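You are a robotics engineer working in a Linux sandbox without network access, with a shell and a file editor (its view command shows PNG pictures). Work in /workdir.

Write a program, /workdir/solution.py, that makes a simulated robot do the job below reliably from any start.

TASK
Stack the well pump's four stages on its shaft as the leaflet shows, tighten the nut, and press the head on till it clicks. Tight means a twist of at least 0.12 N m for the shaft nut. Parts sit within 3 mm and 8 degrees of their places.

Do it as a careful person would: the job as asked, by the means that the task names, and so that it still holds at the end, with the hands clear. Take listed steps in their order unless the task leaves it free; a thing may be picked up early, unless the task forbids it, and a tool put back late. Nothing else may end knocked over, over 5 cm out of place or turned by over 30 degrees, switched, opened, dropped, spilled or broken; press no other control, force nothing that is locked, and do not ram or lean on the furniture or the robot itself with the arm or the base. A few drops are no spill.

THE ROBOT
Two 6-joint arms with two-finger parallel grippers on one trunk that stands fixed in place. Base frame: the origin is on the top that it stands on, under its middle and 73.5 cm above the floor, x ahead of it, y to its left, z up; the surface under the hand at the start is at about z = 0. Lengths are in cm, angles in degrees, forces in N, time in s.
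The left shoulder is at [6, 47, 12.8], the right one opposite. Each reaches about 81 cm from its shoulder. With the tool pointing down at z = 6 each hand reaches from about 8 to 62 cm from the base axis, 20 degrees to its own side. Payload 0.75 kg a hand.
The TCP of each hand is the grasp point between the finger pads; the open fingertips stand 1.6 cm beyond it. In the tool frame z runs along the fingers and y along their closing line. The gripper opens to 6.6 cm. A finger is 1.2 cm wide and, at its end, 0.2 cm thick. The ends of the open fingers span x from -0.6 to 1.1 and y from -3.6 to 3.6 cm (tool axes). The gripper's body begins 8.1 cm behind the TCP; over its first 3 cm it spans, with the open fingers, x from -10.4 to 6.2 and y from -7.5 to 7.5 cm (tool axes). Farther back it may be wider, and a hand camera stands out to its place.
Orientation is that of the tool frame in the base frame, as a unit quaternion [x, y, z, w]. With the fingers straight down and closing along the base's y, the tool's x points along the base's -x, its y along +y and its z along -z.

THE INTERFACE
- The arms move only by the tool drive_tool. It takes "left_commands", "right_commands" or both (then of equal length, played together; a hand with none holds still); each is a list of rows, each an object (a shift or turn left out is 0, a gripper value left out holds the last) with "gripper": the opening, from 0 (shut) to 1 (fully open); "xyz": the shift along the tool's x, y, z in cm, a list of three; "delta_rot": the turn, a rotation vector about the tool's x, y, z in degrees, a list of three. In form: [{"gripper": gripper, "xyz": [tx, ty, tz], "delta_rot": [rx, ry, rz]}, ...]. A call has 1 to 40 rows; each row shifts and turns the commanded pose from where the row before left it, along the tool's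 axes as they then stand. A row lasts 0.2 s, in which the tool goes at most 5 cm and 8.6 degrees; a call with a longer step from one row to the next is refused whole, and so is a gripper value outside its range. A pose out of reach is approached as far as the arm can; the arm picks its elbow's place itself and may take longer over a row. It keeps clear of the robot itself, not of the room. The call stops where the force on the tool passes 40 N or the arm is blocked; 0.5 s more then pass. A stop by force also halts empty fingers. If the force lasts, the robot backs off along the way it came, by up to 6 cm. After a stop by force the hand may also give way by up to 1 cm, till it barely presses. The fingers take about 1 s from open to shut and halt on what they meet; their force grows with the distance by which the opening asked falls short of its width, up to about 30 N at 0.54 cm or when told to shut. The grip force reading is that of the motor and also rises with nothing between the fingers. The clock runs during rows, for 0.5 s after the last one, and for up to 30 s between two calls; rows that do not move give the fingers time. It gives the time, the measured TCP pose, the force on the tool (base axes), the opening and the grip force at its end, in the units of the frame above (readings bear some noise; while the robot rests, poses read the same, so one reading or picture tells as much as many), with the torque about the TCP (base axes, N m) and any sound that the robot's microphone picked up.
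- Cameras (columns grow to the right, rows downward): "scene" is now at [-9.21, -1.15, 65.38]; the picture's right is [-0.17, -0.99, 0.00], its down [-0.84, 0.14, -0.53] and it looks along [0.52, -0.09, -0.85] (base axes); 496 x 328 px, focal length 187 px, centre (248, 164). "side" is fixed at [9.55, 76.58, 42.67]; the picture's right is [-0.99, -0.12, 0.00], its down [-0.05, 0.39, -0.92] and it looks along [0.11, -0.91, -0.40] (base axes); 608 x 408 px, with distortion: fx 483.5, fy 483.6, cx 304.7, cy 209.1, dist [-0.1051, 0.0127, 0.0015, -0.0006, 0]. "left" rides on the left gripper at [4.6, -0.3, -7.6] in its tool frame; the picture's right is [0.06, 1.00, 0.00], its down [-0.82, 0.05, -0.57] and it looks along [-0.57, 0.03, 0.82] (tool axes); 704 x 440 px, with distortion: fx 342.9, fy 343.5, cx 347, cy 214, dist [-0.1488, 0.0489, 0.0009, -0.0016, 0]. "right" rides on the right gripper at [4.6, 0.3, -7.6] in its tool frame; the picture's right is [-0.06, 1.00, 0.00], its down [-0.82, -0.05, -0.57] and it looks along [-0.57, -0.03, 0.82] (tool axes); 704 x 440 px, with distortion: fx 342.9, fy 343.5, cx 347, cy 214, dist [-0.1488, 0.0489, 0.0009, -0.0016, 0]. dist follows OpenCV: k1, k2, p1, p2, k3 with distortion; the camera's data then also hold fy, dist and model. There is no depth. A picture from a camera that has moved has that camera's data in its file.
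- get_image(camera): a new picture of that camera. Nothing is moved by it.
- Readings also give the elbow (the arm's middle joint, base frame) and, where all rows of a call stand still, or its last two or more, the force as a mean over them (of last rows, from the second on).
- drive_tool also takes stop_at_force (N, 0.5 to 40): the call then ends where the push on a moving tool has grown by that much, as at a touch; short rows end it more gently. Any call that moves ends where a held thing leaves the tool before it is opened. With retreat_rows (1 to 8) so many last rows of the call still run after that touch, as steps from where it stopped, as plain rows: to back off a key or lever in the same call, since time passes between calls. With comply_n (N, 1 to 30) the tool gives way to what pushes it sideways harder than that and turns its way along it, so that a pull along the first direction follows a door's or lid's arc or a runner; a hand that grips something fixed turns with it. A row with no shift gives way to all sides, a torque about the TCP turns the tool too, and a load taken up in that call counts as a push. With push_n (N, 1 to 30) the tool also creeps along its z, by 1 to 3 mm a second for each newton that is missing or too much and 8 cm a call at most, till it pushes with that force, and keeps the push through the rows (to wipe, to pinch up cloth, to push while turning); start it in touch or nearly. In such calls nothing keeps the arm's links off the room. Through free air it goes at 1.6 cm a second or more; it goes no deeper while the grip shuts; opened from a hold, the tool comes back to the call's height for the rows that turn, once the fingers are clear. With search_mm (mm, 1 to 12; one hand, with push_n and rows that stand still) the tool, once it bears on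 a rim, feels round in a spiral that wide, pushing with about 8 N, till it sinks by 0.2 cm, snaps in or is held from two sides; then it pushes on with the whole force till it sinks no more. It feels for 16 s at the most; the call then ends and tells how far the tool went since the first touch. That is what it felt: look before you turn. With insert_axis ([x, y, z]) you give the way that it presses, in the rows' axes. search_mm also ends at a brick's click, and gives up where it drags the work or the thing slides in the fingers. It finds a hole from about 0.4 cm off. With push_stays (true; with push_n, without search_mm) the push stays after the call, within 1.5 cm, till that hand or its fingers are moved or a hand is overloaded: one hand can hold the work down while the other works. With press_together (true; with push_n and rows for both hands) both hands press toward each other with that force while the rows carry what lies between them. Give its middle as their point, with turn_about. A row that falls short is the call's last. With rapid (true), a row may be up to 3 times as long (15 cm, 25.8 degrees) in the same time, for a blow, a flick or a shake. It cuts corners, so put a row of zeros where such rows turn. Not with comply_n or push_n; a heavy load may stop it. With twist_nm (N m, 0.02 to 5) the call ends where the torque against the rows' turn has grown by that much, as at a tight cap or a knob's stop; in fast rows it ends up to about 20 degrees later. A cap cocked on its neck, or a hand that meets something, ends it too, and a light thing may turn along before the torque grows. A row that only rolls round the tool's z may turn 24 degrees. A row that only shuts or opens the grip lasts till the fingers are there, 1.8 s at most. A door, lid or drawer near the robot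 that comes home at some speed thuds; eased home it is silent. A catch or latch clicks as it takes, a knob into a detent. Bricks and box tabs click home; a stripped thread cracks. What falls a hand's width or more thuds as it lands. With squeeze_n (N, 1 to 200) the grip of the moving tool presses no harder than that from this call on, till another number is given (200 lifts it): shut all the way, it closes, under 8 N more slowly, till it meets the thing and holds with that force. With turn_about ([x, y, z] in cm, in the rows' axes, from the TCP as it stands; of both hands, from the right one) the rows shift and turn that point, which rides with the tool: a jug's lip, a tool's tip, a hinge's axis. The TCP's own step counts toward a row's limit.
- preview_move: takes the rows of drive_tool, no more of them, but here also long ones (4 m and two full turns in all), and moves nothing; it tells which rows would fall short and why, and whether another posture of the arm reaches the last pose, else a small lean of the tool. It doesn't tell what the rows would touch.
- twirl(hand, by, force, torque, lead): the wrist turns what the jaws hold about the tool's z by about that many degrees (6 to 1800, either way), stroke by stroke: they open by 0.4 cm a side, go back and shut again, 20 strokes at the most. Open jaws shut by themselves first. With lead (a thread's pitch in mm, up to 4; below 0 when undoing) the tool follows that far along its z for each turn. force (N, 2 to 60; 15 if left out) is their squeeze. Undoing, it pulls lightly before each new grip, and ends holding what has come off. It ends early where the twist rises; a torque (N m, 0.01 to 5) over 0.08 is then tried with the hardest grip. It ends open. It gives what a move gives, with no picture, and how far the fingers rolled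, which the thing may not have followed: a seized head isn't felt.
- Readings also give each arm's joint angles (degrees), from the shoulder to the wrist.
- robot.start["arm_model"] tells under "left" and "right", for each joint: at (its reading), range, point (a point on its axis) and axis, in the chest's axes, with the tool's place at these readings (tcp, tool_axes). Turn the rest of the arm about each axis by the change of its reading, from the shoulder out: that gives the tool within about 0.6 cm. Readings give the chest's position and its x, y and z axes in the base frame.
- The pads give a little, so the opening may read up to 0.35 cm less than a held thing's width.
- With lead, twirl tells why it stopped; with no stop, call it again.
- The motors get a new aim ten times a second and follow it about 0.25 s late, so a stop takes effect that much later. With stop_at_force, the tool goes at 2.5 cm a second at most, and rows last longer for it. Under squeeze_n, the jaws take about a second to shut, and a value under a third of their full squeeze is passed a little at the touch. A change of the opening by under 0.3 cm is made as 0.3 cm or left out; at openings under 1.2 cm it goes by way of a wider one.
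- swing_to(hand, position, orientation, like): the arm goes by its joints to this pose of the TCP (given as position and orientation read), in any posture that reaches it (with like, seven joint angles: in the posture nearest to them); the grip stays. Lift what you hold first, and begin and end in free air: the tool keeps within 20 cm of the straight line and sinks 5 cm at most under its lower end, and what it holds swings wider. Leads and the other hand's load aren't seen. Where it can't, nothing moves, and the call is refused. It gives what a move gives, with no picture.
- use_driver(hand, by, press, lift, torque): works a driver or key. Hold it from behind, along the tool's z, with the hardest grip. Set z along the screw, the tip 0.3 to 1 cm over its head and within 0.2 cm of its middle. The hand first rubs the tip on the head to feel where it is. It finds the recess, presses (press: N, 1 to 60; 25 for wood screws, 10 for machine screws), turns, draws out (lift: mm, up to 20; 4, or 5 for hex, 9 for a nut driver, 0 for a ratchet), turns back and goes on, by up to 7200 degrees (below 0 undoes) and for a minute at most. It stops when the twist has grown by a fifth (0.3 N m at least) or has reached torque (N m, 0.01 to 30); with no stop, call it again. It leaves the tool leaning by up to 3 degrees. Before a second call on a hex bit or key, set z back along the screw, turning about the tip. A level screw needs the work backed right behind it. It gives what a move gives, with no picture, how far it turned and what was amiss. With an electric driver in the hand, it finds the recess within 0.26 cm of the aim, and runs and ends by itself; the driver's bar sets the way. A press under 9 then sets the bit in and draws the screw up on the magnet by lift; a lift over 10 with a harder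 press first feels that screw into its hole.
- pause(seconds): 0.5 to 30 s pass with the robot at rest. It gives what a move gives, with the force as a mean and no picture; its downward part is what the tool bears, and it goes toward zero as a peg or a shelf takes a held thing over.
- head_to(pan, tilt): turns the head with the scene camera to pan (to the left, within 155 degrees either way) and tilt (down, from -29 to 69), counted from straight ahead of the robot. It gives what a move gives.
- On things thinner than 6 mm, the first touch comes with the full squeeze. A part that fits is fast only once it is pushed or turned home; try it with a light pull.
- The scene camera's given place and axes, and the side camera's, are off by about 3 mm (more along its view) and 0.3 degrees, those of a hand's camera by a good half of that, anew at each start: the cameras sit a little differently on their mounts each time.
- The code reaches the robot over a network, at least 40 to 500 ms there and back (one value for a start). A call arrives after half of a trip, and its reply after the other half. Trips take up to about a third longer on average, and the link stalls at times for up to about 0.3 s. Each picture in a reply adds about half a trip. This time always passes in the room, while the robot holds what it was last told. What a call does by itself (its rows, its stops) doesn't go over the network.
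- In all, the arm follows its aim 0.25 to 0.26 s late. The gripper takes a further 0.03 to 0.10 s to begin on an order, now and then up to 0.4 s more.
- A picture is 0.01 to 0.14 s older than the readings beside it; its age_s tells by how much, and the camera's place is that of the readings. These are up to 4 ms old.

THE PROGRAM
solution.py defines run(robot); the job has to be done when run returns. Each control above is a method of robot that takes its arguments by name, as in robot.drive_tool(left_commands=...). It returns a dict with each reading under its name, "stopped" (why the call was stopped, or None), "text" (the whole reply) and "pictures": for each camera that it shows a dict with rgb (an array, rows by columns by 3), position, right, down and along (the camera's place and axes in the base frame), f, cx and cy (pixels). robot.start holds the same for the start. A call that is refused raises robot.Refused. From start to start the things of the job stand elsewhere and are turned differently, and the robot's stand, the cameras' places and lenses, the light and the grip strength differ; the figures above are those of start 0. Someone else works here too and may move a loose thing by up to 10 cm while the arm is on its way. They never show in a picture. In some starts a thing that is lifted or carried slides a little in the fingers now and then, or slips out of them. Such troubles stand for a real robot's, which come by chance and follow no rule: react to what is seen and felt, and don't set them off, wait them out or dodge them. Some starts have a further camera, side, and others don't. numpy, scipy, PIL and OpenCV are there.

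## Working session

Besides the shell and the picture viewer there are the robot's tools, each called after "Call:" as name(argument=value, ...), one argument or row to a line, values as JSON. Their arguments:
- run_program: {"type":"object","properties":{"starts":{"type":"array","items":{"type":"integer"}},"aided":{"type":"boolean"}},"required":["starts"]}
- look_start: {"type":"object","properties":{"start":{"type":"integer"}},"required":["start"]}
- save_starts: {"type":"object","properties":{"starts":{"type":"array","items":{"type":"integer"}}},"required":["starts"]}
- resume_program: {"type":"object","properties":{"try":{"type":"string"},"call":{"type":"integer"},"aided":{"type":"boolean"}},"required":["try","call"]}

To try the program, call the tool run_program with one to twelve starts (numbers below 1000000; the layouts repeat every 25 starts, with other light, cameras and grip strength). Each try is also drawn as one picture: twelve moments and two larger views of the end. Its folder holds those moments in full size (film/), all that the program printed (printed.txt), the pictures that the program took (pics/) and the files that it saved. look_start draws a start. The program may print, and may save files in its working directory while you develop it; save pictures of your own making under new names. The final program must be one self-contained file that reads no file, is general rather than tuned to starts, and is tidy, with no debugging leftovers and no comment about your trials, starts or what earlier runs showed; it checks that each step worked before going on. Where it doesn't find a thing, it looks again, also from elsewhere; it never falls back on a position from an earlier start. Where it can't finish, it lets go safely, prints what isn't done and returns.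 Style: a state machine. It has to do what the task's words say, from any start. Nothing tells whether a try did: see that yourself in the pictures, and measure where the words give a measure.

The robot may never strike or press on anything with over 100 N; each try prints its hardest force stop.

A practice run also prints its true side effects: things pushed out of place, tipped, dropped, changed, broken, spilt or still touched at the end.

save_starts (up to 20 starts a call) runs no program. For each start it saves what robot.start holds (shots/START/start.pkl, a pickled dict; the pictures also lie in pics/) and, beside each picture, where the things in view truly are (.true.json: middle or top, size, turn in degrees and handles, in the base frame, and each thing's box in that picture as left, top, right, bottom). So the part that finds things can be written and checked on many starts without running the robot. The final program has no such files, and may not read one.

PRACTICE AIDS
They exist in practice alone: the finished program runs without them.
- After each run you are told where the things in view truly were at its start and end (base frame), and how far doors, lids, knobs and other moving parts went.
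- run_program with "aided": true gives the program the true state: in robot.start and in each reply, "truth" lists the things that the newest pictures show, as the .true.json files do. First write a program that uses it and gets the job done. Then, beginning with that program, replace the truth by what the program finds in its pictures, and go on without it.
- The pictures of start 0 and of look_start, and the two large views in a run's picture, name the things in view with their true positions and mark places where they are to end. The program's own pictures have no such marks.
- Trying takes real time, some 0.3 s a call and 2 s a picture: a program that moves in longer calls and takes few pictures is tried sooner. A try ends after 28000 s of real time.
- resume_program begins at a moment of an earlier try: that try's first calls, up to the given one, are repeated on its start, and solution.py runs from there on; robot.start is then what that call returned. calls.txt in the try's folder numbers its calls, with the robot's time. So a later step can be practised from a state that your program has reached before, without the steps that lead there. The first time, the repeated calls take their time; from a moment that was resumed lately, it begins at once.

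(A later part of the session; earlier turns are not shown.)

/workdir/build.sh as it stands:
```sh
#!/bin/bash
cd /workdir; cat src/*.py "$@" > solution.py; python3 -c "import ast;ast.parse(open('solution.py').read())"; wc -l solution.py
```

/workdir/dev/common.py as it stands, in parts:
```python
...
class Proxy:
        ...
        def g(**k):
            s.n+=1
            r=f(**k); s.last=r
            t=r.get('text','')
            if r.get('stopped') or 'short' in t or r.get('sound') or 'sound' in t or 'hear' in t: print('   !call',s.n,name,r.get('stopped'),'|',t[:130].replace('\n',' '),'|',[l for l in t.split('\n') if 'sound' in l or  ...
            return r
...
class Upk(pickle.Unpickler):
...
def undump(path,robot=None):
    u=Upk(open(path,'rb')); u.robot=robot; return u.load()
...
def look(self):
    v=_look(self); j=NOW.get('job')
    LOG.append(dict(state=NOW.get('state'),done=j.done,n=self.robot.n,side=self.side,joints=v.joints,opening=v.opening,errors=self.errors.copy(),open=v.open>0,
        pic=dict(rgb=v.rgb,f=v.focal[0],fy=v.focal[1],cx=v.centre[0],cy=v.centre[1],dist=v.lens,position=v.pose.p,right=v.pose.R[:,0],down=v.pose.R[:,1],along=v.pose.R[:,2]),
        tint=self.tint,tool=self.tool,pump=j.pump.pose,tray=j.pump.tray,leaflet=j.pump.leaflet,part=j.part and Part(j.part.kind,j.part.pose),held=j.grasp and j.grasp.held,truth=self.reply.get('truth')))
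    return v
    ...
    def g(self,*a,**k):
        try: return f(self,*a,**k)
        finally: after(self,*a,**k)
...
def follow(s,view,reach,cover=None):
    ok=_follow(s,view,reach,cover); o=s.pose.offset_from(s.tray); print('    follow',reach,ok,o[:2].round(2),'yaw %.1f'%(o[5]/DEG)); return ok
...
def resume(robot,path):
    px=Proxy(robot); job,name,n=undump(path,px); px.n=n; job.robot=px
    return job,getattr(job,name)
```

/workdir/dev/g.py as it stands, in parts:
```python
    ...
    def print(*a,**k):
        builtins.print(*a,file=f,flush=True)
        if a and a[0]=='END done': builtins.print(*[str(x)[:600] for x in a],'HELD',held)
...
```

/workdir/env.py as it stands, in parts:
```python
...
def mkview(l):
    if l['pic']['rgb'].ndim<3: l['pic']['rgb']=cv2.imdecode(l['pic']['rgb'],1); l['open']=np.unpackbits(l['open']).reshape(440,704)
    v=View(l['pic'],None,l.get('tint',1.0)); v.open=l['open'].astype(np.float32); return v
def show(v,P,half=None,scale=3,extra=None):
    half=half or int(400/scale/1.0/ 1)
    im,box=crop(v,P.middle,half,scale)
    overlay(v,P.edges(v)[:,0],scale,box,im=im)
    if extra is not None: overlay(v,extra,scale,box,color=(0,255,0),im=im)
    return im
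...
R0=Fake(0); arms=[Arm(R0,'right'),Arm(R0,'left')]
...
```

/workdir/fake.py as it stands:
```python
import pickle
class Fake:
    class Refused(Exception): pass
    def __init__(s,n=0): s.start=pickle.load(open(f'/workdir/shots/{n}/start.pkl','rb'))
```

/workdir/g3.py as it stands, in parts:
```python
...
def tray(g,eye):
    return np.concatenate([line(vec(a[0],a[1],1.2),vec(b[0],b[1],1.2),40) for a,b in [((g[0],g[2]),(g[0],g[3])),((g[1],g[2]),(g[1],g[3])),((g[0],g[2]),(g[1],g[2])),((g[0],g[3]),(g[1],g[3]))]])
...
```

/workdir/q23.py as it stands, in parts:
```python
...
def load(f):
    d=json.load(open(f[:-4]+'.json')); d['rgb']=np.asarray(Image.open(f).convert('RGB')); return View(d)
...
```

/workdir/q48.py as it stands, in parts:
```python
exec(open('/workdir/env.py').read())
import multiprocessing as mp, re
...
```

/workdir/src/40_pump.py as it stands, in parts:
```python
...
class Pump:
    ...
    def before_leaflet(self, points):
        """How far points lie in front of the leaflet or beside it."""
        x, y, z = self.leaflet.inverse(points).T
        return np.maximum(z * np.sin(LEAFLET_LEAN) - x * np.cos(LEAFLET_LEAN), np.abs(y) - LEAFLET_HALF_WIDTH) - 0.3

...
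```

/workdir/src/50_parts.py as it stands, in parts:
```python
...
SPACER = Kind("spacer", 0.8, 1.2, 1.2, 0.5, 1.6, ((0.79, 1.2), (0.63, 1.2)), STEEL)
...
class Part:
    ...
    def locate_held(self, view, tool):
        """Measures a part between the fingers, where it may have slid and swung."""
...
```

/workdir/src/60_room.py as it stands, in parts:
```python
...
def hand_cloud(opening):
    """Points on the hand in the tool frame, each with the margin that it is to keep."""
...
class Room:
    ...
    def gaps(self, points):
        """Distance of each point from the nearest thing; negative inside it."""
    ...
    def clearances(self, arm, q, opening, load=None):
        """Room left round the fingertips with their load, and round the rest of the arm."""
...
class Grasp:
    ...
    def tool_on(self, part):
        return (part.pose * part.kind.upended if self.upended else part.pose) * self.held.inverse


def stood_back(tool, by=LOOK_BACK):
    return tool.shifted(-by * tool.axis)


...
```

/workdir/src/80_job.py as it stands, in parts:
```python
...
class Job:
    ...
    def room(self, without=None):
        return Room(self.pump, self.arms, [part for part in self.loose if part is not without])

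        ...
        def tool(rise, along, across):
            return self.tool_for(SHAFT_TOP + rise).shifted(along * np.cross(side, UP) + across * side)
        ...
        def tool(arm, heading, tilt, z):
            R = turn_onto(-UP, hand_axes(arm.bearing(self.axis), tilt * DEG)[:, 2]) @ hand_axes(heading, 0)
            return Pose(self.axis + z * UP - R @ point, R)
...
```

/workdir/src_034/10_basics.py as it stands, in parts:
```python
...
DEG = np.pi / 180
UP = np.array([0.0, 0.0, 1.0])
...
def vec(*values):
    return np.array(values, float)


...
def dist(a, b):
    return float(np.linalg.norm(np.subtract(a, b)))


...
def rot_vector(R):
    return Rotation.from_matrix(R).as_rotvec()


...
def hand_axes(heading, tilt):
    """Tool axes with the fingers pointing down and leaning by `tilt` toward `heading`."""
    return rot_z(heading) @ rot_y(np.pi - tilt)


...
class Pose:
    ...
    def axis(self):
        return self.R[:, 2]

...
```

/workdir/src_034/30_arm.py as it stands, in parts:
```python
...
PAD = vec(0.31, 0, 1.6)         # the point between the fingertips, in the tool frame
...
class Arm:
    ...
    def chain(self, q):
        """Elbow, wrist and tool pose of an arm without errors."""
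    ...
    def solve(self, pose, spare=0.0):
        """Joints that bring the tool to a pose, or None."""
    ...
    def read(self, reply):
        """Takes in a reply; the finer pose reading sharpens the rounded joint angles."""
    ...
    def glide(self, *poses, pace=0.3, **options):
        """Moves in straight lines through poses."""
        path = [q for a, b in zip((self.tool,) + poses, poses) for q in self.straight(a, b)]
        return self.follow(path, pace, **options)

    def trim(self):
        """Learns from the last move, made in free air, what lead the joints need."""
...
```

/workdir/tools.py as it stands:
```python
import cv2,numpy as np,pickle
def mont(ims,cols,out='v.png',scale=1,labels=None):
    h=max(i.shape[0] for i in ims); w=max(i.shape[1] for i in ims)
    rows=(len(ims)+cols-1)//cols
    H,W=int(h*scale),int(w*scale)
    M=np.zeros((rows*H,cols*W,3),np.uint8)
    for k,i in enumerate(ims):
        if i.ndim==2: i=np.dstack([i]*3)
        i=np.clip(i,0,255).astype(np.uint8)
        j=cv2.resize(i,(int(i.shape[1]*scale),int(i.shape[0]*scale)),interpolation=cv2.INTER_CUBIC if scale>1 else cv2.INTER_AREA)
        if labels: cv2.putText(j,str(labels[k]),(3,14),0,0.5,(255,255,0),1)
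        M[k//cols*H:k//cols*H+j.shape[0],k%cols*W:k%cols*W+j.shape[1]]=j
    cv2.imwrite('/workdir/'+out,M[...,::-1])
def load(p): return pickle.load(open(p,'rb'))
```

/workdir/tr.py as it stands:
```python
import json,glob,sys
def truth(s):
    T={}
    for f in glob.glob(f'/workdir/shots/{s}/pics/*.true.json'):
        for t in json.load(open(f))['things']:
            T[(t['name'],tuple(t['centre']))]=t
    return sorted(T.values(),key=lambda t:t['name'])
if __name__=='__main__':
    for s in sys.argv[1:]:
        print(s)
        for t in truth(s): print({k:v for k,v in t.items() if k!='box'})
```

```bash
cd /workdir; grep -n "PAD =\|^PAD\|JAW =" src/*.py; cat src/30_arm.py | sed -n 130,311p
```

```text
src/30_arm.py:6:JAW = 6.6                       # widest opening
src/30_arm.py:7:PAD = vec(0.31, 0, 1.6)         # the point between the fingertips, in the tool frame
        for side in (-1, 1):
            near, far, up, tip, back = finger_points(view.opening, side)
            contour = np.r_[np.linspace(back, tip, 6), [near], np.linspace(far, far + 1.4 * (up - far), 8)]
            pixels = view.pixels(self.camera_mount().inverse(contour))
            rim = width * (0.5 + side)
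            shape = np.r_[[[rim, pixels[0, 1]]], pixels, [[pixels[-1, 0], height], [rim, height]]].round()
            cv2.fillPoly(view.open, [shape.astype(np.int32)], 0)
            cv2.polylines(view.open, [shape.astype(np.int32)], True, 0, 7)
        if view.opening < 4.5:
            view.open[int(0.8 * height):] = 0

    # -- calibration

    def find_fingers(self, view):
        """Measures where the camera sits on the hand from the edges of the fingers."""
        edges = []
        for side in (-1, 1):
            near, far, up, tip, back = finger_points(view.opening, side)
            for a, b, count in ((near, far, 12), (far, up, 20), (tip, back, 16)):
                edges.append(line(a + 0.15 * unit(b - a), b - 0.1 * unit(b - a), count))
        edges, mount = np.concatenate(edges), CAMERA_IN_TOOL[self.side]
        steps = np.linspace(-0.5, 0.5, 11)
        shifts = np.stack(np.meshgrid(steps, steps, steps), -1).reshape(-1, 3)
        best = shifts[np.argmax(view.match(mount.inverse(edges - shifts[:, None, None]), 2.5, 0.1))]
        fit = view.fit(lambda x: mount.nudged(x).inverse(edges), np.r_[best, 0, 0, 0], ERROR_SPREAD[9:],
                       (6, 4, 3, 2, 2), faint=0.03)
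        if fit.support > 0.7:
            self.finger_fit = fit
            self.errors[9:] = fit.x
            view.pose = self.camera_at(view.joints)
            self.mask_fingers(view)

    def learn(self, view, camera, information):
        """Adds a measured camera pose and fits the arm's errors to all measured so far."""
        own_error = np.diag(np.r_[[0.025] * 3, [0.04 * DEG] * 3] ** 2)
        weight = np.linalg.inv(np.linalg.inv(information + 1e-4 * np.eye(6)) + own_error)
        self.sightings = self.sightings[:10] + self.sightings[10:][-9:] + [(view.joints, camera, weight)]
        for _ in range(3):
            H, b = np.diag(ERROR_SPREAD ** -2), -self.errors / ERROR_SPREAD ** 2
            H[9:, 9:] += self.finger_fit.information
            b[9:] += self.finger_fit.information @ (self.finger_fit.x - self.errors[9:])
            terms = [(*jacobian(lambda e: self.camera_at(q, e).offset_from(seen), self.errors), w)
                     for q, seen, w in self.sightings]
            step = np.zeros(len(b))
            for limit in (1e9, 100, 30):
                trust = [1 / (1 + (m + J @ step) @ w @ (m + J @ step) / limit) for m, J, w in terms]
                step = np.linalg.solve(H + sum(t * J.T @ w @ J for t, (m, J, w) in zip(trust, terms)),
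                                       b - sum(t * J.T @ w @ m for t, (m, J, w) in zip(trust, terms)))
            self.errors = self.errors + step
            if np.abs(step / ERROR_SPREAD).max() < 0.2:
                break

    # -- motion

    def lead(self, q, way):
        """By how much the aim has to lead the joints: against gravity and, going `way`, friction."""
        reach = dist(self.chain(q)[2].p[:2], self.shoulder[:2])
        sag = vec(0, -0.0195 * reach, -0.45, 0, 0, 0)
        friction = vec(0.12, 0.011 * reach, 0.25, 0.1, 0.08, 0.08)
        return DEG * (sag + way * friction) + self.bias

    def drive(self, aims, jaws=None, **options):
        """Plays joint aims, one a row.  `jaws` is one opening in cm, or one for each row."""
        jaws = jaws if np.ndim(jaws) else [jaws] * len(aims)
        for first in range(0, len(aims), 40):
            rows, last = [], self.chain(self.aim)[2]
            for aim, opening in zip(aims[first:first + 40], jaws[first:first + 40]):
                pose = self.chain(aim)[2]
                step = last.inverse * pose
                rows.append({"xyz": step.p.round(5).tolist(),
                             "delta_rot": (rot_vector(step.R) / DEG).round(5).tolist()})
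                if opening is not None:
                    rows[-1]["gripper"] = float(np.clip(opening / JAW, 0, 1))
                last = pose
            self.read(self.robot.drive_tool(**{self.side + "_commands": rows}, **options))
            self.aim = aim.copy()
            why = self.reply["stopped"] or ("out of reach" in self.reply["text"] and "it fell short")
            if why:
                self.rest()
                raise Stopped(f"the {self.side} arm was stopped: {why}")
        return self.reply

    def rest(self):
        """Sets the aim to where the arm is, so that both sides agree on it again."""
        aim = self.joints + self.lead(self.joints, 0)
        pose = self.chain(aim)[2]
        try:
            self.read(self.robot.swing_to(hand=self.side, position=pose.p.tolist(),
                                          orientation=Rotation.from_matrix(pose.R).as_quat().tolist()))
            self.aim = aim
        except self.robot.Refused:
            self.aim = self.joints.copy()

    def rows_along(self, aims, pace):
        """Row-sized steps through joint aims, easing in and out; pace 1 is the fastest."""
        fine = np.concatenate([np.linspace(a, b, 9)[1:] for a, b in zip([self.aim] + aims, aims)])
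        fine = np.r_[[self.aim], fine]
        poses = [self.chain(q)[2] for q in fine]
        moves = np.array([b.offset_from(a) for a, b in zip(poses, poses[1:])])
        cost = np.max([np.linalg.norm(moves[:, :3], axis=1) / 4.2, np.linalg.norm(moves[:, 3:], axis=1) / (7.6 * DEG),
                       np.abs(np.diff(fine, axis=0)).max(1) / (11 * DEG)], 0) / pace
        along = np.r_[0, np.cumsum(cost + 1e-9)]
        speeds = np.ones(int(along[-1]) + 1)
        if along[-1] > 1:
            speeds = np.r_[0.4, speeds, 0.5, 0.15]
        marks = np.cumsum(speeds) / speeds.sum() * along[-1]
        return list(np.stack([np.interp(marks, along, column) for column in fine.T], 1))

    def follow(self, path, pace=1.0, jaws=None, still=1, **options):
        """Moves through joint waypoints."""
        aims, way, last = [], np.zeros(6), self.joints
        for q in path:
            moving = np.abs(q - last) > 0.04 * DEG
            way, last = np.where(moving, np.sign(q - last), way), np.where(moving, q, last)
            aims.append(q + self.lead(q, way))
        self.target = path[-1]
        rows = self.rows_along(aims, pace)
        return self.drive(rows + [rows[-1]] * still, jaws, **options)

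    def straight(self, start, goal, spacing=0.7):
        """Joint waypoints along a straight move."""
        move = goal.offset_from(start)
        count = int(np.linalg.norm(move[:3]) / spacing + np.linalg.norm(move[3:]) / (6 * DEG)) + 1
        return self.through([start.nudged(move * (k + 1) / count) for k in range(count)])

    def through(self, poses):
        path = [self.solve(pose, spare=-0.6) for pose in poses]
        if any(q is None for q in path):
            raise Trouble(f"a pose is out of the {self.side} arm's reach")
        return path

    def glide(self, *poses, pace=0.3, **options):
        """Moves in straight lines through poses."""
        path = [q for a, b in zip((self.tool,) + poses, poses) for q in self.straight(a, b)]
        return self.follow(path, pace, **options)

    def trim(self):
        """Learns from the last move, made in free air, what lead the joints need."""
        miss = self.target - self.joints
        if np.abs(miss).max() > 4 * DEG:
            self.bias[:] = 0
            self.rest()
            raise Trouble(f"the {self.side} arm did not get where it was sent")
        self.bias = np.clip(self.bias + 0.5 * miss, -2 * DEG, 2 * DEG)

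    def settle(self, goal, point, across, height=0.15, tries=8):
        """Corrects the arm till a point of the tool is within `across` and `height` of its goal."""
        def miss(q):
            tool = self.tool_at(q)
            return np.r_[(tool(point) - goal(point)) / vec(across, across, height),
                         rot_vector(tool.R @ goal.R.T) / (1.2 * DEG)]
        for _ in range(tries):
            error, J = jacobian(miss, self.joints)
            if max(np.hypot(*error[:2]), abs(error[2]), np.linalg.norm(error[3:])) < 1:
                return True
            step = -np.linalg.solve(J.T @ J + np.diag((DEG * vec(1, 1, 1, 4, 4, 4)) ** -2), J.T @ error)
            self.follow([self.joints + step], 0.5)
            self.trim()
        return False

    def push(self, q, point, force):
        """From the posture q, leans on what a point of the tool touches with a force (N, world axes)."""
        _, J = jacobian(lambda z: self.tool_at(z)(point), q)
        give = J.T @ force / 100 / STIFFNESS
        rows = self.rows_along([q + self.lead(q, np.sign(give)) + give], 0.15)
        return self.drive(rows + [rows[-1]] * 3)

    def roll(self, angle, pace, jaws, twist=None):
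        """Sets the jaws, then rolls the hand about its own axis; False if a twist (N m) ends that early."""
        rolls = np.linspace(0, angle, int(abs(angle) / (pace * 23 * DEG)) + 2)
        try:
            self.drive([self.aim + vec(0, 0, 0, 0, 0, a) for a in rolls], jaws, **({"twist_nm": twist} if twist else {}))
        except Stopped as stop:
            if "torque" not in str(stop):
                raise
            return False
        return True

    def set_jaws(self, opening, still=0, **options):
        return self.drive([self.aim] * (1 + still), opening, **options)
```

```bash
cd /workdir; cat > q49.py <<'E'
exec(open('/workdir/env.py').read())
import re
ims=[]
for f in sorted(glob.glob('runs/035_*/log.pkl')):
    L=undump(f); s=f[14:17]
    for l in L:
        if l['state']!='line_up': continue
        v=mkview(l); P=Part(SPACER,l['tool']*l['held']); h0=l['held']; P.locate_held(v,l['tool']); h=l['tool'].inverse*P.pose
        m0,m=h0(0.6*UP),h(0.6*UP)
        print('RES',s,l['n'],'middle in tool: assumed',m0.round(2),'seen',m.round(2),'axis',h.axis.round(2),'%.2f'%P.score)
        if s in('409','434','448','464','439','459'):
            im=cv2.resize(show(v,P,70,3),(300,300),interpolation=cv2.INTER_AREA); cv2.putText(im,'%s %d'%(s,l['n']),(3,14),0,0.5,(255,255,0),1); ims.append(im)
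ims+=[0*ims[0]]*(-len(ims)%5)
cv2.imwrite('v.png',np.vstack([np.hstack(ims[i:i+5]) for i in range(0,len(ims),5)])[...,::-1])
E
OMP_NUM_THREADS=1 python3 q49.py 2>&1 | grep -E "RES|Error"
```

```text
RES 401 48 middle in tool: assumed [ 0.65 -0.01  1.56] seen [0.56 0.02 1.47] axis [-0.56 -0.02 -0.83] 0.66
RES 401 63 middle in tool: assumed [0.64 0.   1.68] seen [ 0.52 -0.02  1.89] axis [-0.47 -0.   -0.88] 0.67
RES 401 83 middle in tool: assumed [ 0.55 -0.    1.58] seen [ 0.4  -0.01  1.87] axis [-0.46 -0.01 -0.89] 0.71
RES 409 49 middle in tool: assumed [0.28 0.   1.63] seen [0.26 0.02 1.83] axis [ 0.79  0.01 -0.61] 0.57
RES 426 48 middle in tool: assumed [ 0.62 -0.    1.73] seen [0.53 0.02 1.66] axis [-0.55 -0.01 -0.83] 0.64
RES 426 63 middle in tool: assumed [0.6  0.   1.73] seen [ 0.44 -0.01  1.92] axis [-0.46 -0.   -0.89] 0.70
RES 426 82 middle in tool: assumed [ 0.62 -0.    1.68] seen [ 0.44 -0.01  1.9 ] axis [-0.47 -0.01 -0.88] 0.72
RES 427 50 middle in tool: assumed [0.02 0.   1.3 ] seen [-0.01 -0.    1.41] axis [ 0.85  0.01 -0.53] 0.71
RES 427 71 middle in tool: assumed [0.22 0.   1.46] seen [0.21 0.01 1.45] axis [ 0.78  0.   -0.62] 0.61
RES 427 88 middle in tool: assumed [0.18 0.   1.46] seen [0.08 0.02 1.51] axis [ 0.79  0.02 -0.62] 0.52
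RES 428 48 middle in tool: assumed [0.22 0.   1.4 ] seen [0.21 0.02 1.27] axis [ 0.85  0.02 -0.53] 0.59
RES 428 70 middle in tool: assumed [ 0.14 -0.    1.4 ] seen [0.08 0.01 1.39] axis [ 0.77  0.01 -0.64] 0.53
RES 428 87 middle in tool: assumed [ 0.09 -0.    1.41] seen [0.13 0.   1.32] axis [ 0.79 -0.   -0.61] 0.55
RES 434 54 middle in tool: assumed [0.16 0.   1.72] seen [0.16 0.02 1.67] axis [ 0.84  0.02 -0.54] 0.57
RES 434 75 middle in tool: assumed [0.24 0.01 1.7 ] seen [0.2 0.  1.8] axis [ 0.9   0.02 -0.43] 0.54
RES 434 130 middle in tool: assumed [ 0.65 -0.    1.62] seen [ 0.55 -0.02  1.63] axis [-0.43  0.01 -0.9 ] 0.64
RES 439 46 middle in tool: assumed [0.24 0.   1.35] seen [0.28 0.01 1.26] axis [ 0.85  0.01 -0.53] 0.52
RES 439 67 middle in tool: assumed [-0.06 -0.    1.32] seen [-0.07  0.02  1.27] axis [ 0.85  0.02 -0.53] 0.52
RES 439 87 middle in tool: assumed [0.25 0.   1.31] seen [0.22 0.01 1.37] axis [ 0.85 -0.   -0.53] 0.50
RES 441 46 middle in tool: assumed [ 0.39 -0.    1.54] seen [0.37 0.01 1.3 ] axis [-0.5  -0.01 -0.86] 0.62
RES 441 62 middle in tool: assumed [ 0.49 -0.    1.48] seen [0.4  0.   1.27] axis [-0.5  -0.01 -0.87] 0.61
RES 441 77 middle in tool: assumed [0.67 0.   1.47] seen [ 0.56 -0.    1.49] axis [-0.54  0.   -0.84] 0.65
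RES 448 66 middle in tool: assumed [0.24 0.   1.45] seen [0.15 0.01 1.51] axis [ 0.84  0.01 -0.54] 0.58
RES 448 83 middle in tool: assumed [0.11 0.   1.37] seen [ 0.12 -0.    1.44] axis [ 0.86 -0.   -0.51] 0.55
RES 448 102 middle in tool: assumed [ 0.27 -0.    1.28] seen [0.27 0.01 1.42] axis [ 0.86 -0.   -0.52] 0.60
RES 451 48 middle in tool: assumed [ 0.65 -0.01  1.48] seen [0.54 0.02 1.43] axis [-0.55 -0.02 -0.83] 0.63
RES 451 63 middle in tool: assumed [0.55 0.   1.62] seen [ 0.5  -0.01  1.82] axis [-0.47 -0.01 -0.88] 0.69
RES 451 85 middle in tool: assumed [0.65 0.   1.6 ] seen [ 0.51 -0.01  1.7 ] axis [-0.44 -0.   -0.9 ] 0.63
RES 459 49 middle in tool: assumed [0.17 0.   1.69] seen [0.16 0.01 1.73] axis [ 0.85  0.01 -0.53] 0.58
RES 459 72 middle in tool: assumed [0.27 0.   1.72] seen [0.26 0.   1.82] axis [ 0.86  0.01 -0.51] 0.53
RES 459 92 middle in tool: assumed [0.38 0.   1.73] seen [0.37 0.   1.79] axis [ 0.86  0.   -0.5 ] 0.56
RES 464 49 middle in tool: assumed [0.24 0.   1.45] seen [0.2 0.  1.6] axis [ 0.77 -0.   -0.64] 0.58
RES 464 73 middle in tool: assumed [ 0.27 -0.    1.35] seen [0.21 0.01 1.51] axis [ 0.8  -0.01 -0.6 ] 0.59
```

```bash
cd /workdir; ls runs/035_start459 runs/035_start459/film; sed -n 38,50p runs/035_start459/calls.txt | cut -c1-250; cat > q50.py <<'E'
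exec(open('/workdir/env.py').read())
for s in (459,409,434,427,464,448):
  for f in sorted(glob.glob(f'runs/035_start{s}/ck_*pick*'))[:3]:
    job,name,n=undump(f,R0); g=job.grasp; tool=g.tool_on(job.part); a=g.arm; room=job.room(job.part); q=a.solve(tool); T=job.pump.tray.inverse
    cloud=hand_cloud(round(g.opening,1)); gaps=room.gaps(tool(cloud[:,:3])); k=np.argsort(gaps)[:1]
    lf=job.pump.before_leaflet(tool(cloud[:,:3]))
    print('RES',s,n,a.side,'pad',T(tool(PAD)).round(2),'axis',tool.axis.round(2),'q',(q/DEG).round(0),'clear',np.round(room.clearances(a,q,g.opening),2),'mingap',gaps[k].round(2),cloud[k,:3].round(1),'leaf %.2f'%lf.min(),cloud[lf.argmin(),:3].round(1),'stretch %.1f'%dist(a.chain(q)[1],a.shoulder))
E
OMP_NUM_THREADS=1 python3 q50.py 2>&1 | grep -E "RES|Error"
```

```text
runs/035_start459:
calls.txt
ck_0031_survey_1.pkl
ck_0038_choose_1.pkl
ck_0040_pick_1.pkl
ck_0049_lower_1.pkl
ck_0055_survey_1.pkl
ck_0059_choose_1.pkl
ck_0061_pick_1.pkl
ck_0072_lower_1.pkl
ck_0078_survey_1.pkl
ck_0082_choose_1.pkl
ck_0084_pick_1.pkl
ck_0092_lower_1.pkl
film
film.png
log.pkl
log.txt
pics
printed.txt
solution.py

runs/035_start459/film:
00_0s.png
01_10s.png
02_34s.png
03_49s.png
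04_68s.png
05_84s.png
06_106s.png
07_125s.png
08_144s.png
09_164s.png
10_198s.png
11_219s.png
38 77.9 s get_image
39 84.3 s drive_tool
40 84.5 s get_image
41 89.2 s drive_tool
42 91.1 s drive_tool
43 92.3 s drive_tool
44 93.5 s drive_tool
45 94.8 s drive_tool
46 97.1 s drive_tool
47 106.1 s drive_tool
48 107.2 s drive_tool
49 107.5 s get_image
50 116.5 s drive_tool
RES 459 40 right pad [18.34  4.5   0.59] axis [ 0.51 -0.01 -0.86] q [ 48.  50.  56. -28.  57.  61.] clear [0.36 0.96] mingap [0.36] [[0.8 1.9 1.6]] leaf 1.05 [-0.1  1.9  1.6] stretch 56.0
RES 459 61 right pad [18.51  4.56  0.6 ] axis [ 0.51  0.01 -0.86] q [ 48.  50.  56. -27.  56.  59.] clear [0.37 1.1 ] mingap [0.37] [[0.8 1.9 1.6]] leaf 0.91 [-0.1 -1.9  1.6] stretch 56.0
RES 459 84 right pad [18.44  4.61  0.6 ] axis [ 0.51  0.02 -0.86] q [ 48.  49.  57. -27.  55.  58.] clear [0.36 1.2 ] mingap [0.36] [[0.8 1.9 1.6]] leaf 0.92 [-0.1 -1.9  1.6] stretch 55.8
RES 409 40 right pad [18.12  4.51  0.6 ] axis [ 0.51 -0.02 -0.86] q [ 49.  50.  55. -28.  58.  63.] clear [0.37 0.89] mingap [0.37] [[ 0.8 -1.6  1.6]] leaf 1.06 [-0.1  1.9  1.6] stretch 56.2
RES 434 44 right pad [18.25  4.5   0.52] axis [ 0.51 -0.02 -0.86] q [ 49.  50.  55. -28.  58.  62.] clear [0.29 0.61] mingap [0.29] [[ 0.8 -1.6  1.6]] leaf 1.16 [-0.1  1.9  1.6] stretch 56.2
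RES 434 66 right pad [18.28  4.58  0.55] axis [ 0.51 -0.01 -0.86] q [ 49.  50.  55. -28.  57.  61.] clear [0.32 0.68] mingap [0.32] [[ 0.8 -1.6  1.6]] leaf 1.17 [-0.1  1.9  1.6] stretch 56.2
RES 434 89 right pad [18.41  4.46  0.6 ] axis [ 0.51 -0.01 -0.86] q [ 48.  50.  56. -28.  57.  61.] clear [0.37 0.81] mingap [0.37] [[0.8 1.9 1.6]] leaf 1.09 [-0.1  1.9  1.6] stretch 56.1
RES 427 44 right pad [18.01  6.7   0.5 ] axis [ 0.52 -0.03 -0.86] q [ 50.  56.  43. -27.  65.  57.] clear [0.24 0.2 ] mingap [0.26] [[ 0.8 -1.6  1.6]] leaf 1.17 [-0.1  1.9  1.6] stretch 58.2
RES 427 62 left pad [18.32  7.44  0.67] axis [ 0.61 -0.12 -0.78] q [-53.  57.  45.  31.  51. -66.] clear [0.12 0.7 ] mingap [0.13] [[0.8 1.9 1.6]] leaf 0.94 [-0.1  1.9  1.6] stretch 57.9
RES 427 82 left pad [18.4   7.44  0.68] axis [ 0.61 -0.11 -0.78] q [-53.  58.  44.  31.  52. -66.] clear [0.14 0.71] mingap [0.14] [[0.8 1.9 1.6]] leaf 0.90 [-0.1  1.9  1.6] stretch 58.2
RES 464 41 left pad [18.4  17.96  0.38] axis [ 0.52  0.02 -0.85] q [-50.  56.  44.  26.  63. -62.] clear [0.14 1.22] mingap [0.14] [[0.8 1.9 1.6]] leaf 0.99 [-0.1 -1.9  1.6] stretch 58.1
RES 464 65 left pad [18.22 17.92  0.52] axis [ 0.52  0.04 -0.86] q [-50.  57.  43.  26.  64. -64.] clear [0.29 1.37] mingap [0.29] [[ 0.8 -1.6  1.6]] leaf 1.16 [-0.1 -1.9  1.6] stretch 58.3
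RES 464 85 left pad [18.01 18.04  0.52] axis [ 0.52  0.05 -0.86] q [-50.  56.  44.  27.  64. -65.] clear [0.15 1.36] mingap [0.22] [[1.  2.4 0.4]] leaf 1.32 [-0.1 -1.9  1.6] stretch 58.2
RES 448 38 right pad [18.5  -5.26  0.42] axis [ 0.41 -0.   -0.91] q [ 39.  38.  76. -22.  49.  49.] clear [0.24 0.36] mingap [0.24] [[0.8 1.9 1.6]] leaf 1.69 [-0.1  1.9  1.6] stretch 51.1
RES 448 59 right pad [19.3  -4.73  0.62] axis [ 0.47 -0.21 -0.86] q [ 44.  45.  66. -34.  61.  80.] clear [0.38 0.63] mingap [0.38] [[0.8 1.6 1.6]] leaf 0.51 [-0.1  1.9  1.6] stretch 53.7
RES 448 77 right pad [19.32 -4.48  0.68] axis [ 0.47 -0.2  -0.86] q [ 44.  45.  66. -34.  61.  80.] clear [0.45 0.68] mingap [0.45] [[0.8 1.9 1.6]] leaf 0.55 [-0.1  1.9  1.6] stretch 53.8
```

View /workdir/v.png

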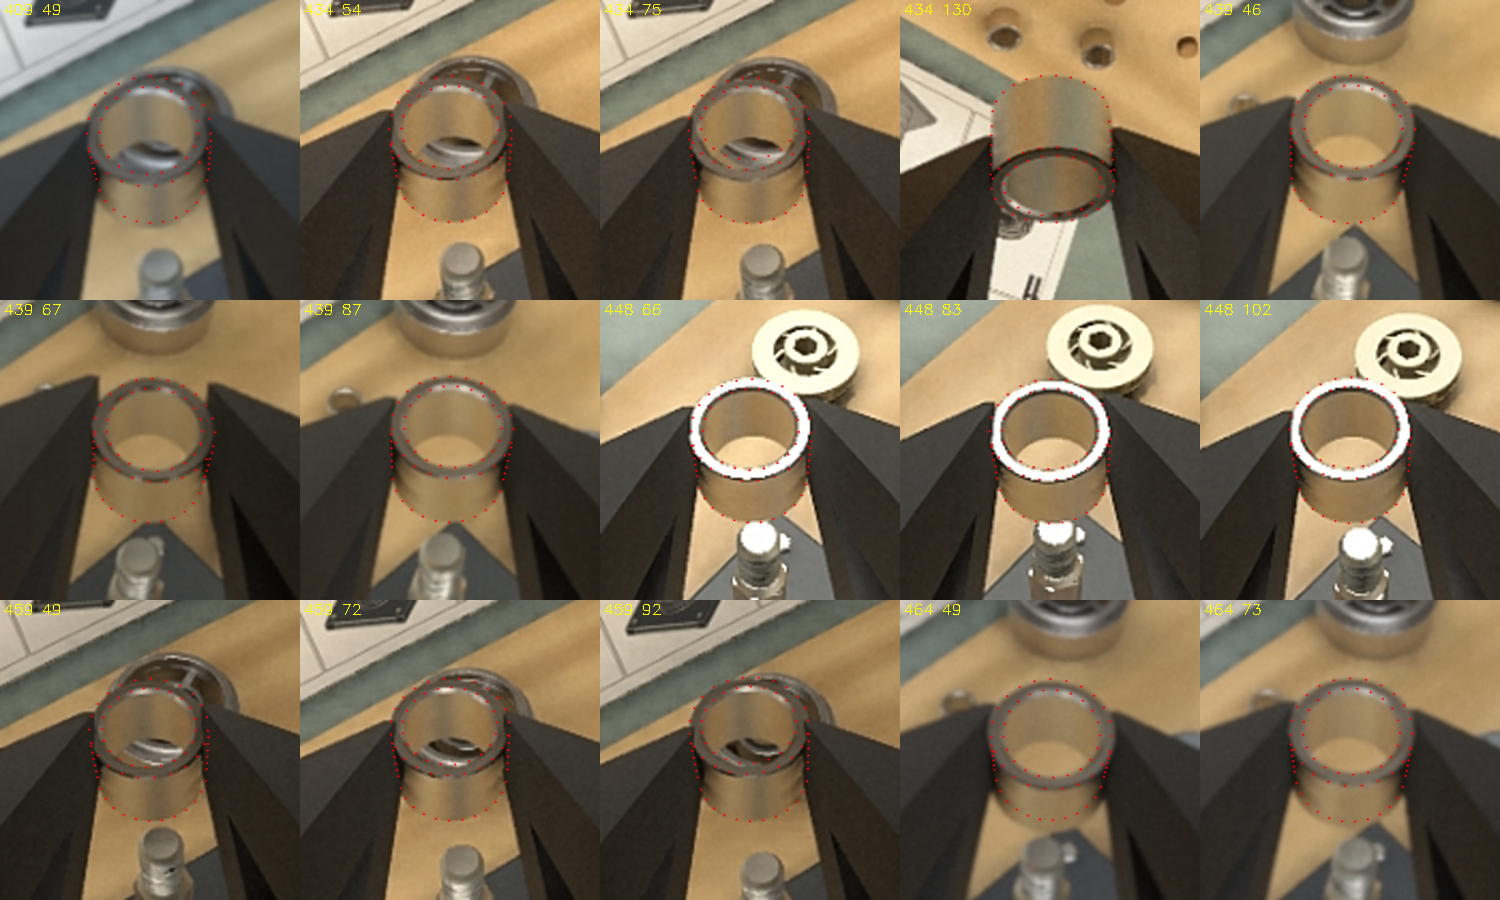

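```bash
cd /workdir; cat > dev/p.py <<'E'
def run(robot):
    job,state=resume(robot,'/workdir/runs/035_start459/ck_0040_pick_1.pkl'); NOW['job']=job; NOW['state']='pick'
    arm=job.arm; tool=job.grasp.tool_on(job.part); T=job.pump.tray.inverse
    def show(w): print(w,(arm.tool(PAD)-tool(PAD)).round(2),'rot',(rot_vector(arm.tool.R@tool.R.T)/DEG).round(1),'F',arm.reply['right_ft_force'],'M',arm.reply['right_moment'],'dq',((arm.joints-arm.target)/DEG).round(2))
    near=stood_back(tool,1.4)
    arm.glide(near,jaws=job.grasp.opening,still=2); show('near'); arm.trim()
    for by in (1.0,0.7,0.4,0.2,0,0,0):
        arm.glide(stood_back(tool,by),pace=0.2,still=2); show(by)
    for cam in ('right','side','scene'):
        try: cv2.imwrite(cam+'.png',robot.get_image(camera=cam)['pictures'][cam]['rgb'][...,::-1])
        except Exception as e: print(e)
    left=job.arms[1]
    goal=tool(PAD)+vec(-3,0,4)
    R=hand_axes(-80*DEG,60*DEG); p=Pose(goal-20*R[:,2]+3*UP,R)
    try:
        left.follow([left.solve(p)],0.5,still=2); cv2.imwrite('left.png',left.look().rgb[...,::-1])
    except Exception as e: print(e)
E
./build.sh dev/common.py dev/p.py
```

```text
2091 solution.py
```

Call:
resume_program(
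  try="035_start459",
  call=40,
)

```text
start 459: the program ran to its end; ended at 105 s after 13 calls; force stops 0; side effects: wp base is still touched; picture: runs/036_start459/film.png
truly, at the start (base frame, cm): stage impeller middle [25.2, 4.0, 2.4], turned -90.0 degrees; steel spacer middle [46.9, 3.5, 1.8], turned -63.0 degrees; stage diffuser middle [24.7, -6.3, 2.6], turned -19.0 degrees; stage impeller middle [25.2, 13.2, 2.4], turned -78.0 degrees; steel spacer middle [53.6, -5.6, 0.8], turned -93.0 degrees; stage diffuser middle [19.9, -18.6, 2.6], turned 44.0 degrees; stage impeller middle [34.4, 4.0, 2.4], turned -66.0 degrees; steel spacer middle [48.8, -0.6, 1.8], turned 151.0 degrees; stage diffuser middle [35.1, -26.7, 2.6], turned 138.0 degrees; stage impeller middle [34.4, 13.2, 2.4], turned -54.0 degrees; steel spacer middle [50.2, 22.7, 1.8], turned 171.0 degrees; stage diffuser middle [34.4, -50.0, 2.6], turned 131.0 degrees; bronze bush middle [27.1, 29.4, 2.0], turned -6.0 degrees; bearing spider middle [47.0, -17.4, 2.5], turned -28.0 degrees; shaft washer middle [32.2, 21.5, 2.1], turned -90.0 degrees; shaft nut middle [27.9, -45.0, 2.0], turned 17.0 degrees
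truly, at the end (base frame, cm): stage impeller middle [25.2, 4.0, 2.4], turned -90.0 degrees; steel spacer middle [46.9, 3.5, 1.8], turned -63.0 degrees; stage diffuser middle [24.7, -6.3, 2.6], turned -19.0 degrees; stage impeller middle [25.2, 13.2, 2.4], turned -78.0 degrees; steel spacer middle [53.6, -5.6, 0.8], turned -93.0 degrees; stage diffuser middle [19.9, -18.6, 2.6], turned 44.0 degrees; stage impeller middle [34.4, 4.0, 2.4], turned -66.0 degrees; steel spacer middle [48.8, -0.6, 1.8], turned 151.0 degrees; stage diffuser middle [35.1, -26.7, 2.6], turned 138.0 degrees; stage impeller middle [34.4, 13.2, 2.4], turned -54.0 degrees; steel spacer middle [50.2, 22.7, 1.8], turned 171.0 degrees; stage diffuser middle [34.4, -50.0, 2.6], turned 131.0 degrees; bronze bush middle [27.1, 29.4, 2.0], turned -6.0 degrees; bearing spider middle [47.0, -17.4, 2.5], turned -28.0 degrees; shaft washer middle [32.2, 21.5, 2.1], turned -90.0 degrees; shaft nut middle [27.9, -45.0, 2.0], turned 17.0 degrees
near [-0.77  0.06  1.22] rot [-0.3  0.2 -0.1] F [-4.1, -4.9, 0.8] M [-0.09, 0.05, -0.02] dq [ 0.11  0.28 -0.62  0.07  0.69 -0.12]
1.0 [-0.56  0.18  0.99] rot [ 0.3 -0.1  0. ] F [-0.9, 0.3, 1.0] M [-0.04, 0.06, -0.06] dq [ 0.11 -0.04 -0.15  0.08 -0.03  0.07]
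0.7 [-0.41  0.07  0.59] rot [-0.   0.1  0. ] F [-4.2, -4.8, 0.0] M [-0.04, 0.02, 0.01] dq [ 0.07  0.09 -0.19  0.06  0.17 -0.04]
0.4 [-0.25  0.07  0.38] rot [0.  0.1 0. ] F [-4.0, -4.4, 0.7] M [-0.08, 0.05, -0.04] dq [ 0.04  0.02 -0.15  0.15  0.13 -0.09]
0.2 [-0.2   0.12  0.33] rot [0.1 0.  0. ] F [-4.3, -4.1, 0.5] M [-0.04, 0.02, -0.01] dq [ 0.11 -0.12 -0.09  0.14  0.16 -0.05]
0 [-0.14  0.25  0.33] rot [ 0.4 -0.1  0.1] F [-4.0, -4.5, 0.4] M [-0.08, 0.02, 0.0] dq [ 0.2  -0.29 -0.07  0.18  0.05  0.02]
0 [-0.14  0.25  0.33] rot [ 0.4 -0.1  0. ] F [-0.6, -1.3, 1.4] M [-0.04, 0.04, -0.02] dq [ 0.21 -0.28 -0.09  0.19  0.08  0.09]
0 [-0.13  0.26  0.33] rot [ 0.4 -0.1  0.1] F [0.2, -0.8, 1.5] M [0.0, 0.06, -0.03] dq [ 0.21 -0.28 -0.07  0.16  0.    0.1 ]
```

```bash
cd /workdir; ls runs/036_start459 runs/036_start459/film; python3 - <<'E'
import cv2,numpy as np,os
d='/workdir/runs/036_start459/'
ims=[cv2.imread(d+n+'.png') for n in('side','scene','left','right') if os.path.exists(d+n+'.png')]
ims=[cv2.resize(i,(800,520)) for i in ims]; ims+=[ims[0]*0]*(4-len(ims))
cv2.imwrite('v.png',np.vstack([np.hstack(ims[:2]),np.hstack(ims[2:])]))
E
```

```text
runs/036_start459:
calls.txt
film
film.png
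left.png
pics
printed.txt
right.png
scene.png
side.png
solution.py

runs/036_start459/film:
00_0s.png
01_5s.png
02_22s.png
03_30s.png
04_46s.png
05_53s.png
06_68s.png
07_73s.png
08_90s.png
09_95s.png
10_105s.png
11_105s.png
```

View /workdir/v.png

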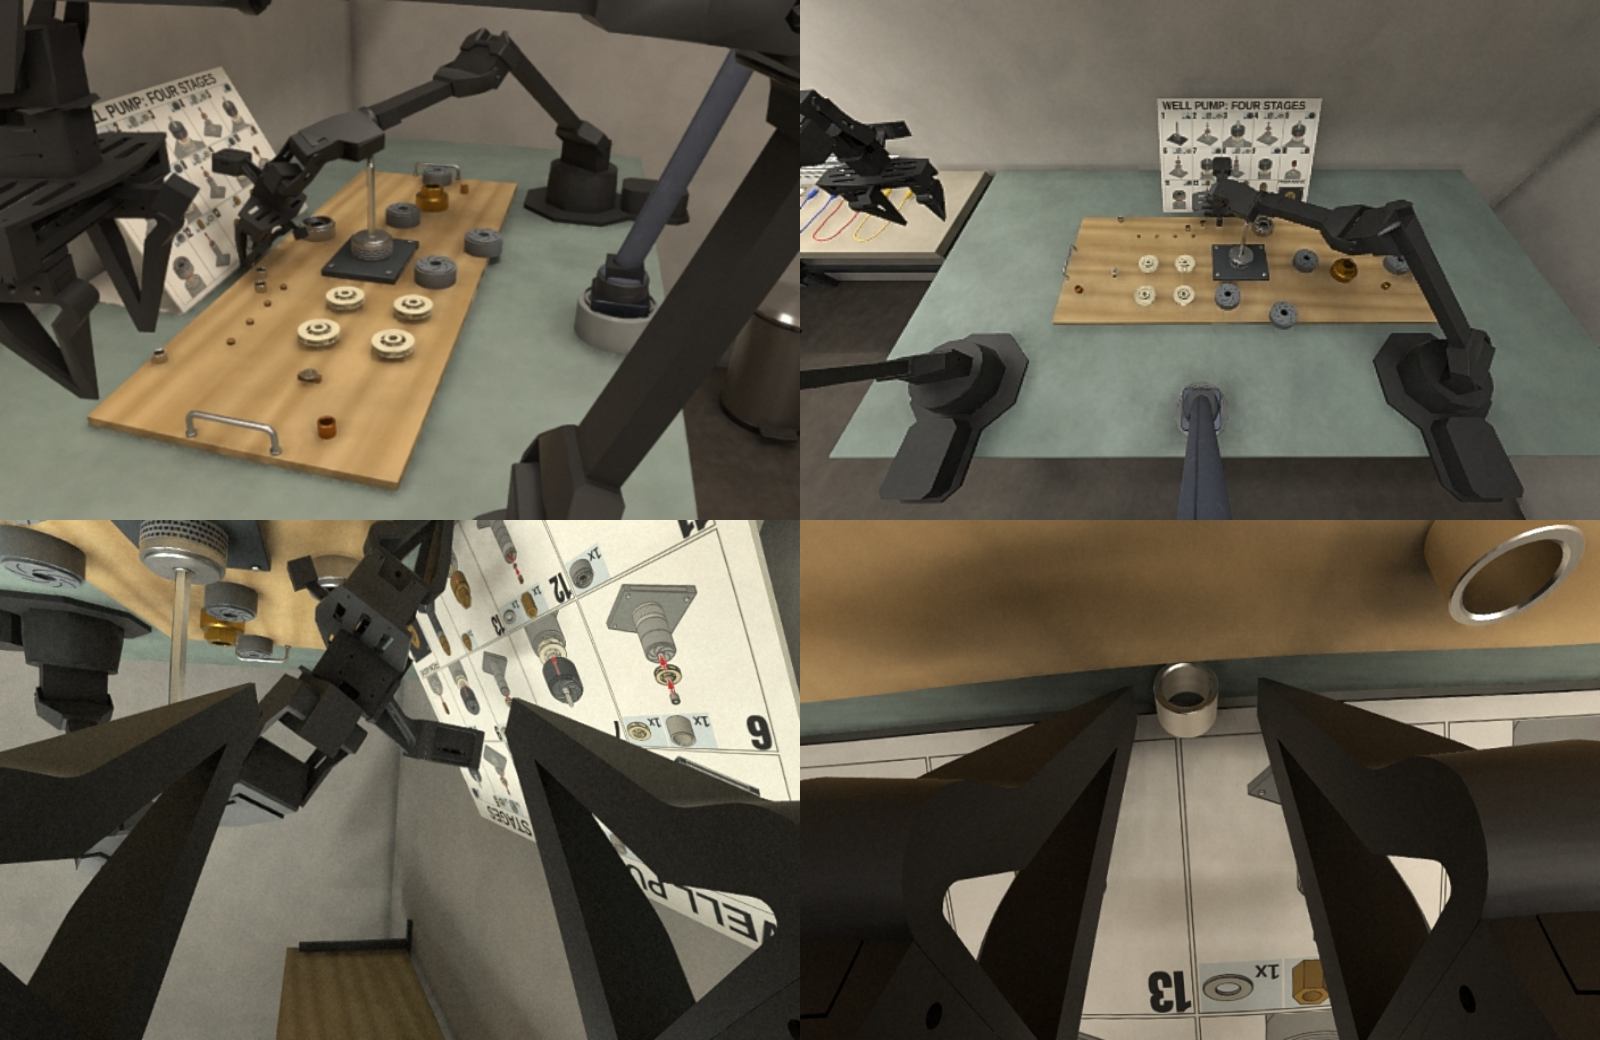

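```bash
cd /workdir; sed -n 1,128p src/30_arm.py; python3 - <<'E'
import pickle
s=pickle.load(open('/workdir/shots/0/start.pkl','rb')); print(s['arm_model']['right'])
E
```

```text
# ---------------------------------------------------------------- arms

UPPER_ARM, FOREARM, HAND = 30.585, 30.0, 19.97
UPPER_ARM_LEAN = 11.227 * DEG
STRETCH = 59.7                  # farthest that the wrist is taken from the shoulder
JAW = 6.6                       # widest opening
PAD = vec(0.31, 0, 1.6)         # the point between the fingertips, in the tool frame
TOOL_IN_WRIST = np.array([[0.0, 0, 1], [0, 1, 0], [-1, 0, 0]])
STIFFNESS = vec(43, 265, 227, 10.4, 37, 10.4)       # of the joints, N m per radian
LIMITS = DEG * np.array([[-170, -95, 12, -160, 10, -165], [170, 66, 162, 160, 121, 165]])
# A finger in the tool frame, y counted from its inner face: the two corners of its end,
# a point up its far edge and two points on its outer contour.
FINGER = np.array([[0.757, 0, 1.6], [-0.138, 0, 1.6], [-1.789, 0.458, -2.899],
                   [0.853, 0.276, 1.495], [1.561, 1.753, -2.0]])
CAMERA_IN_TOOL = {"left": Pose(vec(4.65, -0.30, -7.62), rot(DEG * vec(-28.1, -26.42, 83.6))),
                  "right": Pose(vec(4.61, 0.31, -7.58), rot(DEG * vec(-26.9, -28.5, 90.2)))}
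# Expected size of an arm's errors: joint zeros, shift of the arm, shift and turn of its camera.
ERROR_SPREAD = np.r_[DEG * vec(2, 0.5, 0.5, 3, 3, 3), [1.2] * 3, [0.16] * 3, [0.16 * DEG] * 3]


def finger_points(opening, side):
    return (FINGER + vec(0, opening / 2, 0)) * vec(1, side, 1)


class Arm:
    """Kinematics, calibration and motion of one arm.

    Joint vectors are the motors' angles, signed alike for both arms; poses are true poses.
    """

    def __init__(self, robot, side):
        self.robot, self.side = robot, side
        model = robot.start["arm_model"][side]
        self.sign = np.sign(model["axis"][0][2])
        self.shoulder = np.add(model["point"][1], robot.start["chest position"]).round(1)
        self.errors = np.zeros(len(ERROR_SPREAD))
        self.sightings = []
        self.finger_fit = None
        self.tint = np.ones(3)              # how its camera shows grey
        self.heard = ""                     # sounds since they were last cleared
        self.read(robot.start)
        self.aim = self.joints.copy()       # where the motors are told to be
        self.target = self.joints.copy()    # where the last move was meant to end
        self.bias = np.zeros(6)             # learnt correction of the aim's lead

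    # -- kinematics

    def chain(self, q):
        """Elbow, wrist and tool pose of an arm without errors."""
        base = rot_z(q[0])
        elbow = self.shoulder + base @ rot_y(q[1] + UPPER_ARM_LEAN) @ (UPPER_ARM * UP)
        fore = base @ rot_y(q[1] + q[2] - np.pi / 2)
        wrist = elbow + FOREARM * fore[:, 0]
        R = fore @ rot_x(q[3]) @ rot_y(q[4]) @ rot_x(q[5]) @ TOOL_IN_WRIST
        return elbow, wrist, Pose(wrist + HAND * R[:, 2], R)

    def tool_at(self, q, errors=None):
        errors = self.errors if errors is None else errors
        return self.chain(q + errors[:6])[2].shifted(errors[6:9])

    def camera_mount(self, errors=None):
        return CAMERA_IN_TOOL[self.side].nudged((self.errors if errors is None else errors)[9:])

    def camera_at(self, q, errors=None):
        return self.tool_at(q, errors) * self.camera_mount(errors)

    def solve(self, pose, spare=0.0):
        """Joints that bring the tool to a pose, or None."""
        wrist = pose.p - self.errors[6:9] - HAND * pose.axis - self.shoulder
        reach = np.linalg.norm(wrist)
        if not 14 < reach < STRETCH - spare or np.hypot(*wrist[:2]) < 10:
            return None
        lean = np.arctan2(np.hypot(*wrist[:2]), wrist[2])
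        inner = np.arccos((reach ** 2 + UPPER_ARM ** 2 - FOREARM ** 2) / (2 * reach * UPPER_ARM))
        bend = np.arccos((reach ** 2 - UPPER_ARM ** 2 - FOREARM ** 2) / (2 * UPPER_ARM * FOREARM))
        q = [heading_of(wrist), lean - inner - UPPER_ARM_LEAN, bend + UPPER_ARM_LEAN]
        M = (rot_z(q[0]) @ rot_y(q[1] + q[2] - np.pi / 2)).T @ pose.R @ TOOL_IN_WRIST.T
        q += [np.arctan2(M[1, 0], -M[2, 0]), np.arccos(np.clip(M[0, 0], -1, 1)), np.arctan2(M[0, 1], M[0, 2])]
        q = np.array(q) - self.errors[:6]
        return q if np.all((LIMITS[0] < q) & (q < LIMITS[1])) else None

    def raised(self, q, height):
        """The same posture with the tool up at a height: lifted straight, or else from the shoulder."""
        tool = self.tool_at(q)
        rise = max(height - tool.p[2], 0)
        lifted = self.solve(tool.shifted(rise * UP))
        return lifted if lifted is not None else q - vec(0, rise / dist(tool.p[:2], self.shoulder[:2]), 0, 0, 0, 0)

    def bearing(self, point):
        return heading_of(np.subtract(point[:2], self.shoulder[:2]))

    @property
    def tool(self):
        return self.tool_at(self.joints)

    # -- readings

    def read(self, reply):
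        """Takes in a reply; the finer pose reading sharpens the rounded joint angles."""
        self.reply = reply
        q = DEG * np.array(reply[self.side + "_joint angles"])[[0, 1, 3, 4, 5, 6]]
        q[[0, 3, 5]] *= self.sign
        told = Pose(np.array(reply[self.side + "_position"], float),
                    Rotation.from_quat(reply[self.side + "_orientation"]).as_matrix())
        scale = np.r_[[0.008] * 3, [0.0007] * 3]
        miss, J = jacobian(lambda z: self.chain(z)[2].offset_from(told) / scale, q)
        self.joints = q - np.linalg.solve(J.T @ J + np.eye(6) / 0.0006 ** 2, J.T @ miss)
        self.opening = reply[self.side + "_gripper_width"]
        self.twist = -np.dot(reply[self.side + "_moment"], told.axis)      # against a right-hand roll, N m
        self.heard += str(reply.get("heard") or "")
        return reply

    @property
    def clicked(self):
        return "snap" in self.heard or "click" in self.heard

    def look(self):
        """A picture from the hand's camera with the fingers masked out."""
        reply = self.robot.get_image(camera=self.side)
        if self.side + "_position" in reply:
            self.read(reply)
        view = View(reply["pictures"][self.side], self.camera_at(self.joints), self.tint)
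        view.joints, view.opening = self.joints.copy(), self.opening
        if self.finger_fit:
            self.mask_fingers(view)
        return view

    def mask_fingers(self, view):
{'at': [53.41, 24.68, 0.0, 54.57, 0.07, 101.76, 53.11], 'range': [[-175.0, 175.0], [-104.0, 70.0], [0.0, 0.0], [2.0, 178.0], [-175.0, 175.0], [-105.0, 126.0], [-175.0, 175.0]], 'point': [[6.0, -47.0, -4.8], [6.0, -47.0, 0.0], [6.0, -47.0, 0.0], [16.69, -32.6, 24.78], [28.41, -16.82, 28.51], [34.26, -8.93, 30.37], [34.14, -9.07, 19.9]], 'axis': [[0.0, 0.0, 1.0], [-0.8029, 0.5961, 0.0], [0.0, 0.0, 0.0], [-0.8029, 0.5961, 0.0], [0.5857, 0.7888, 0.1865], [-0.803, 0.5959, 0.0012], [-0.0114, -0.0134, -0.9998]], 'slides': [False, False, False, False, False, False, False], 'tcp': [34.04, -9.2, 10.4], 'tool_axes': [[-0.9999, -0.0046, 0.0107], [-0.0048, 0.9999, -0.0134], [-0.0106, -0.0134, -0.9999]]}
```

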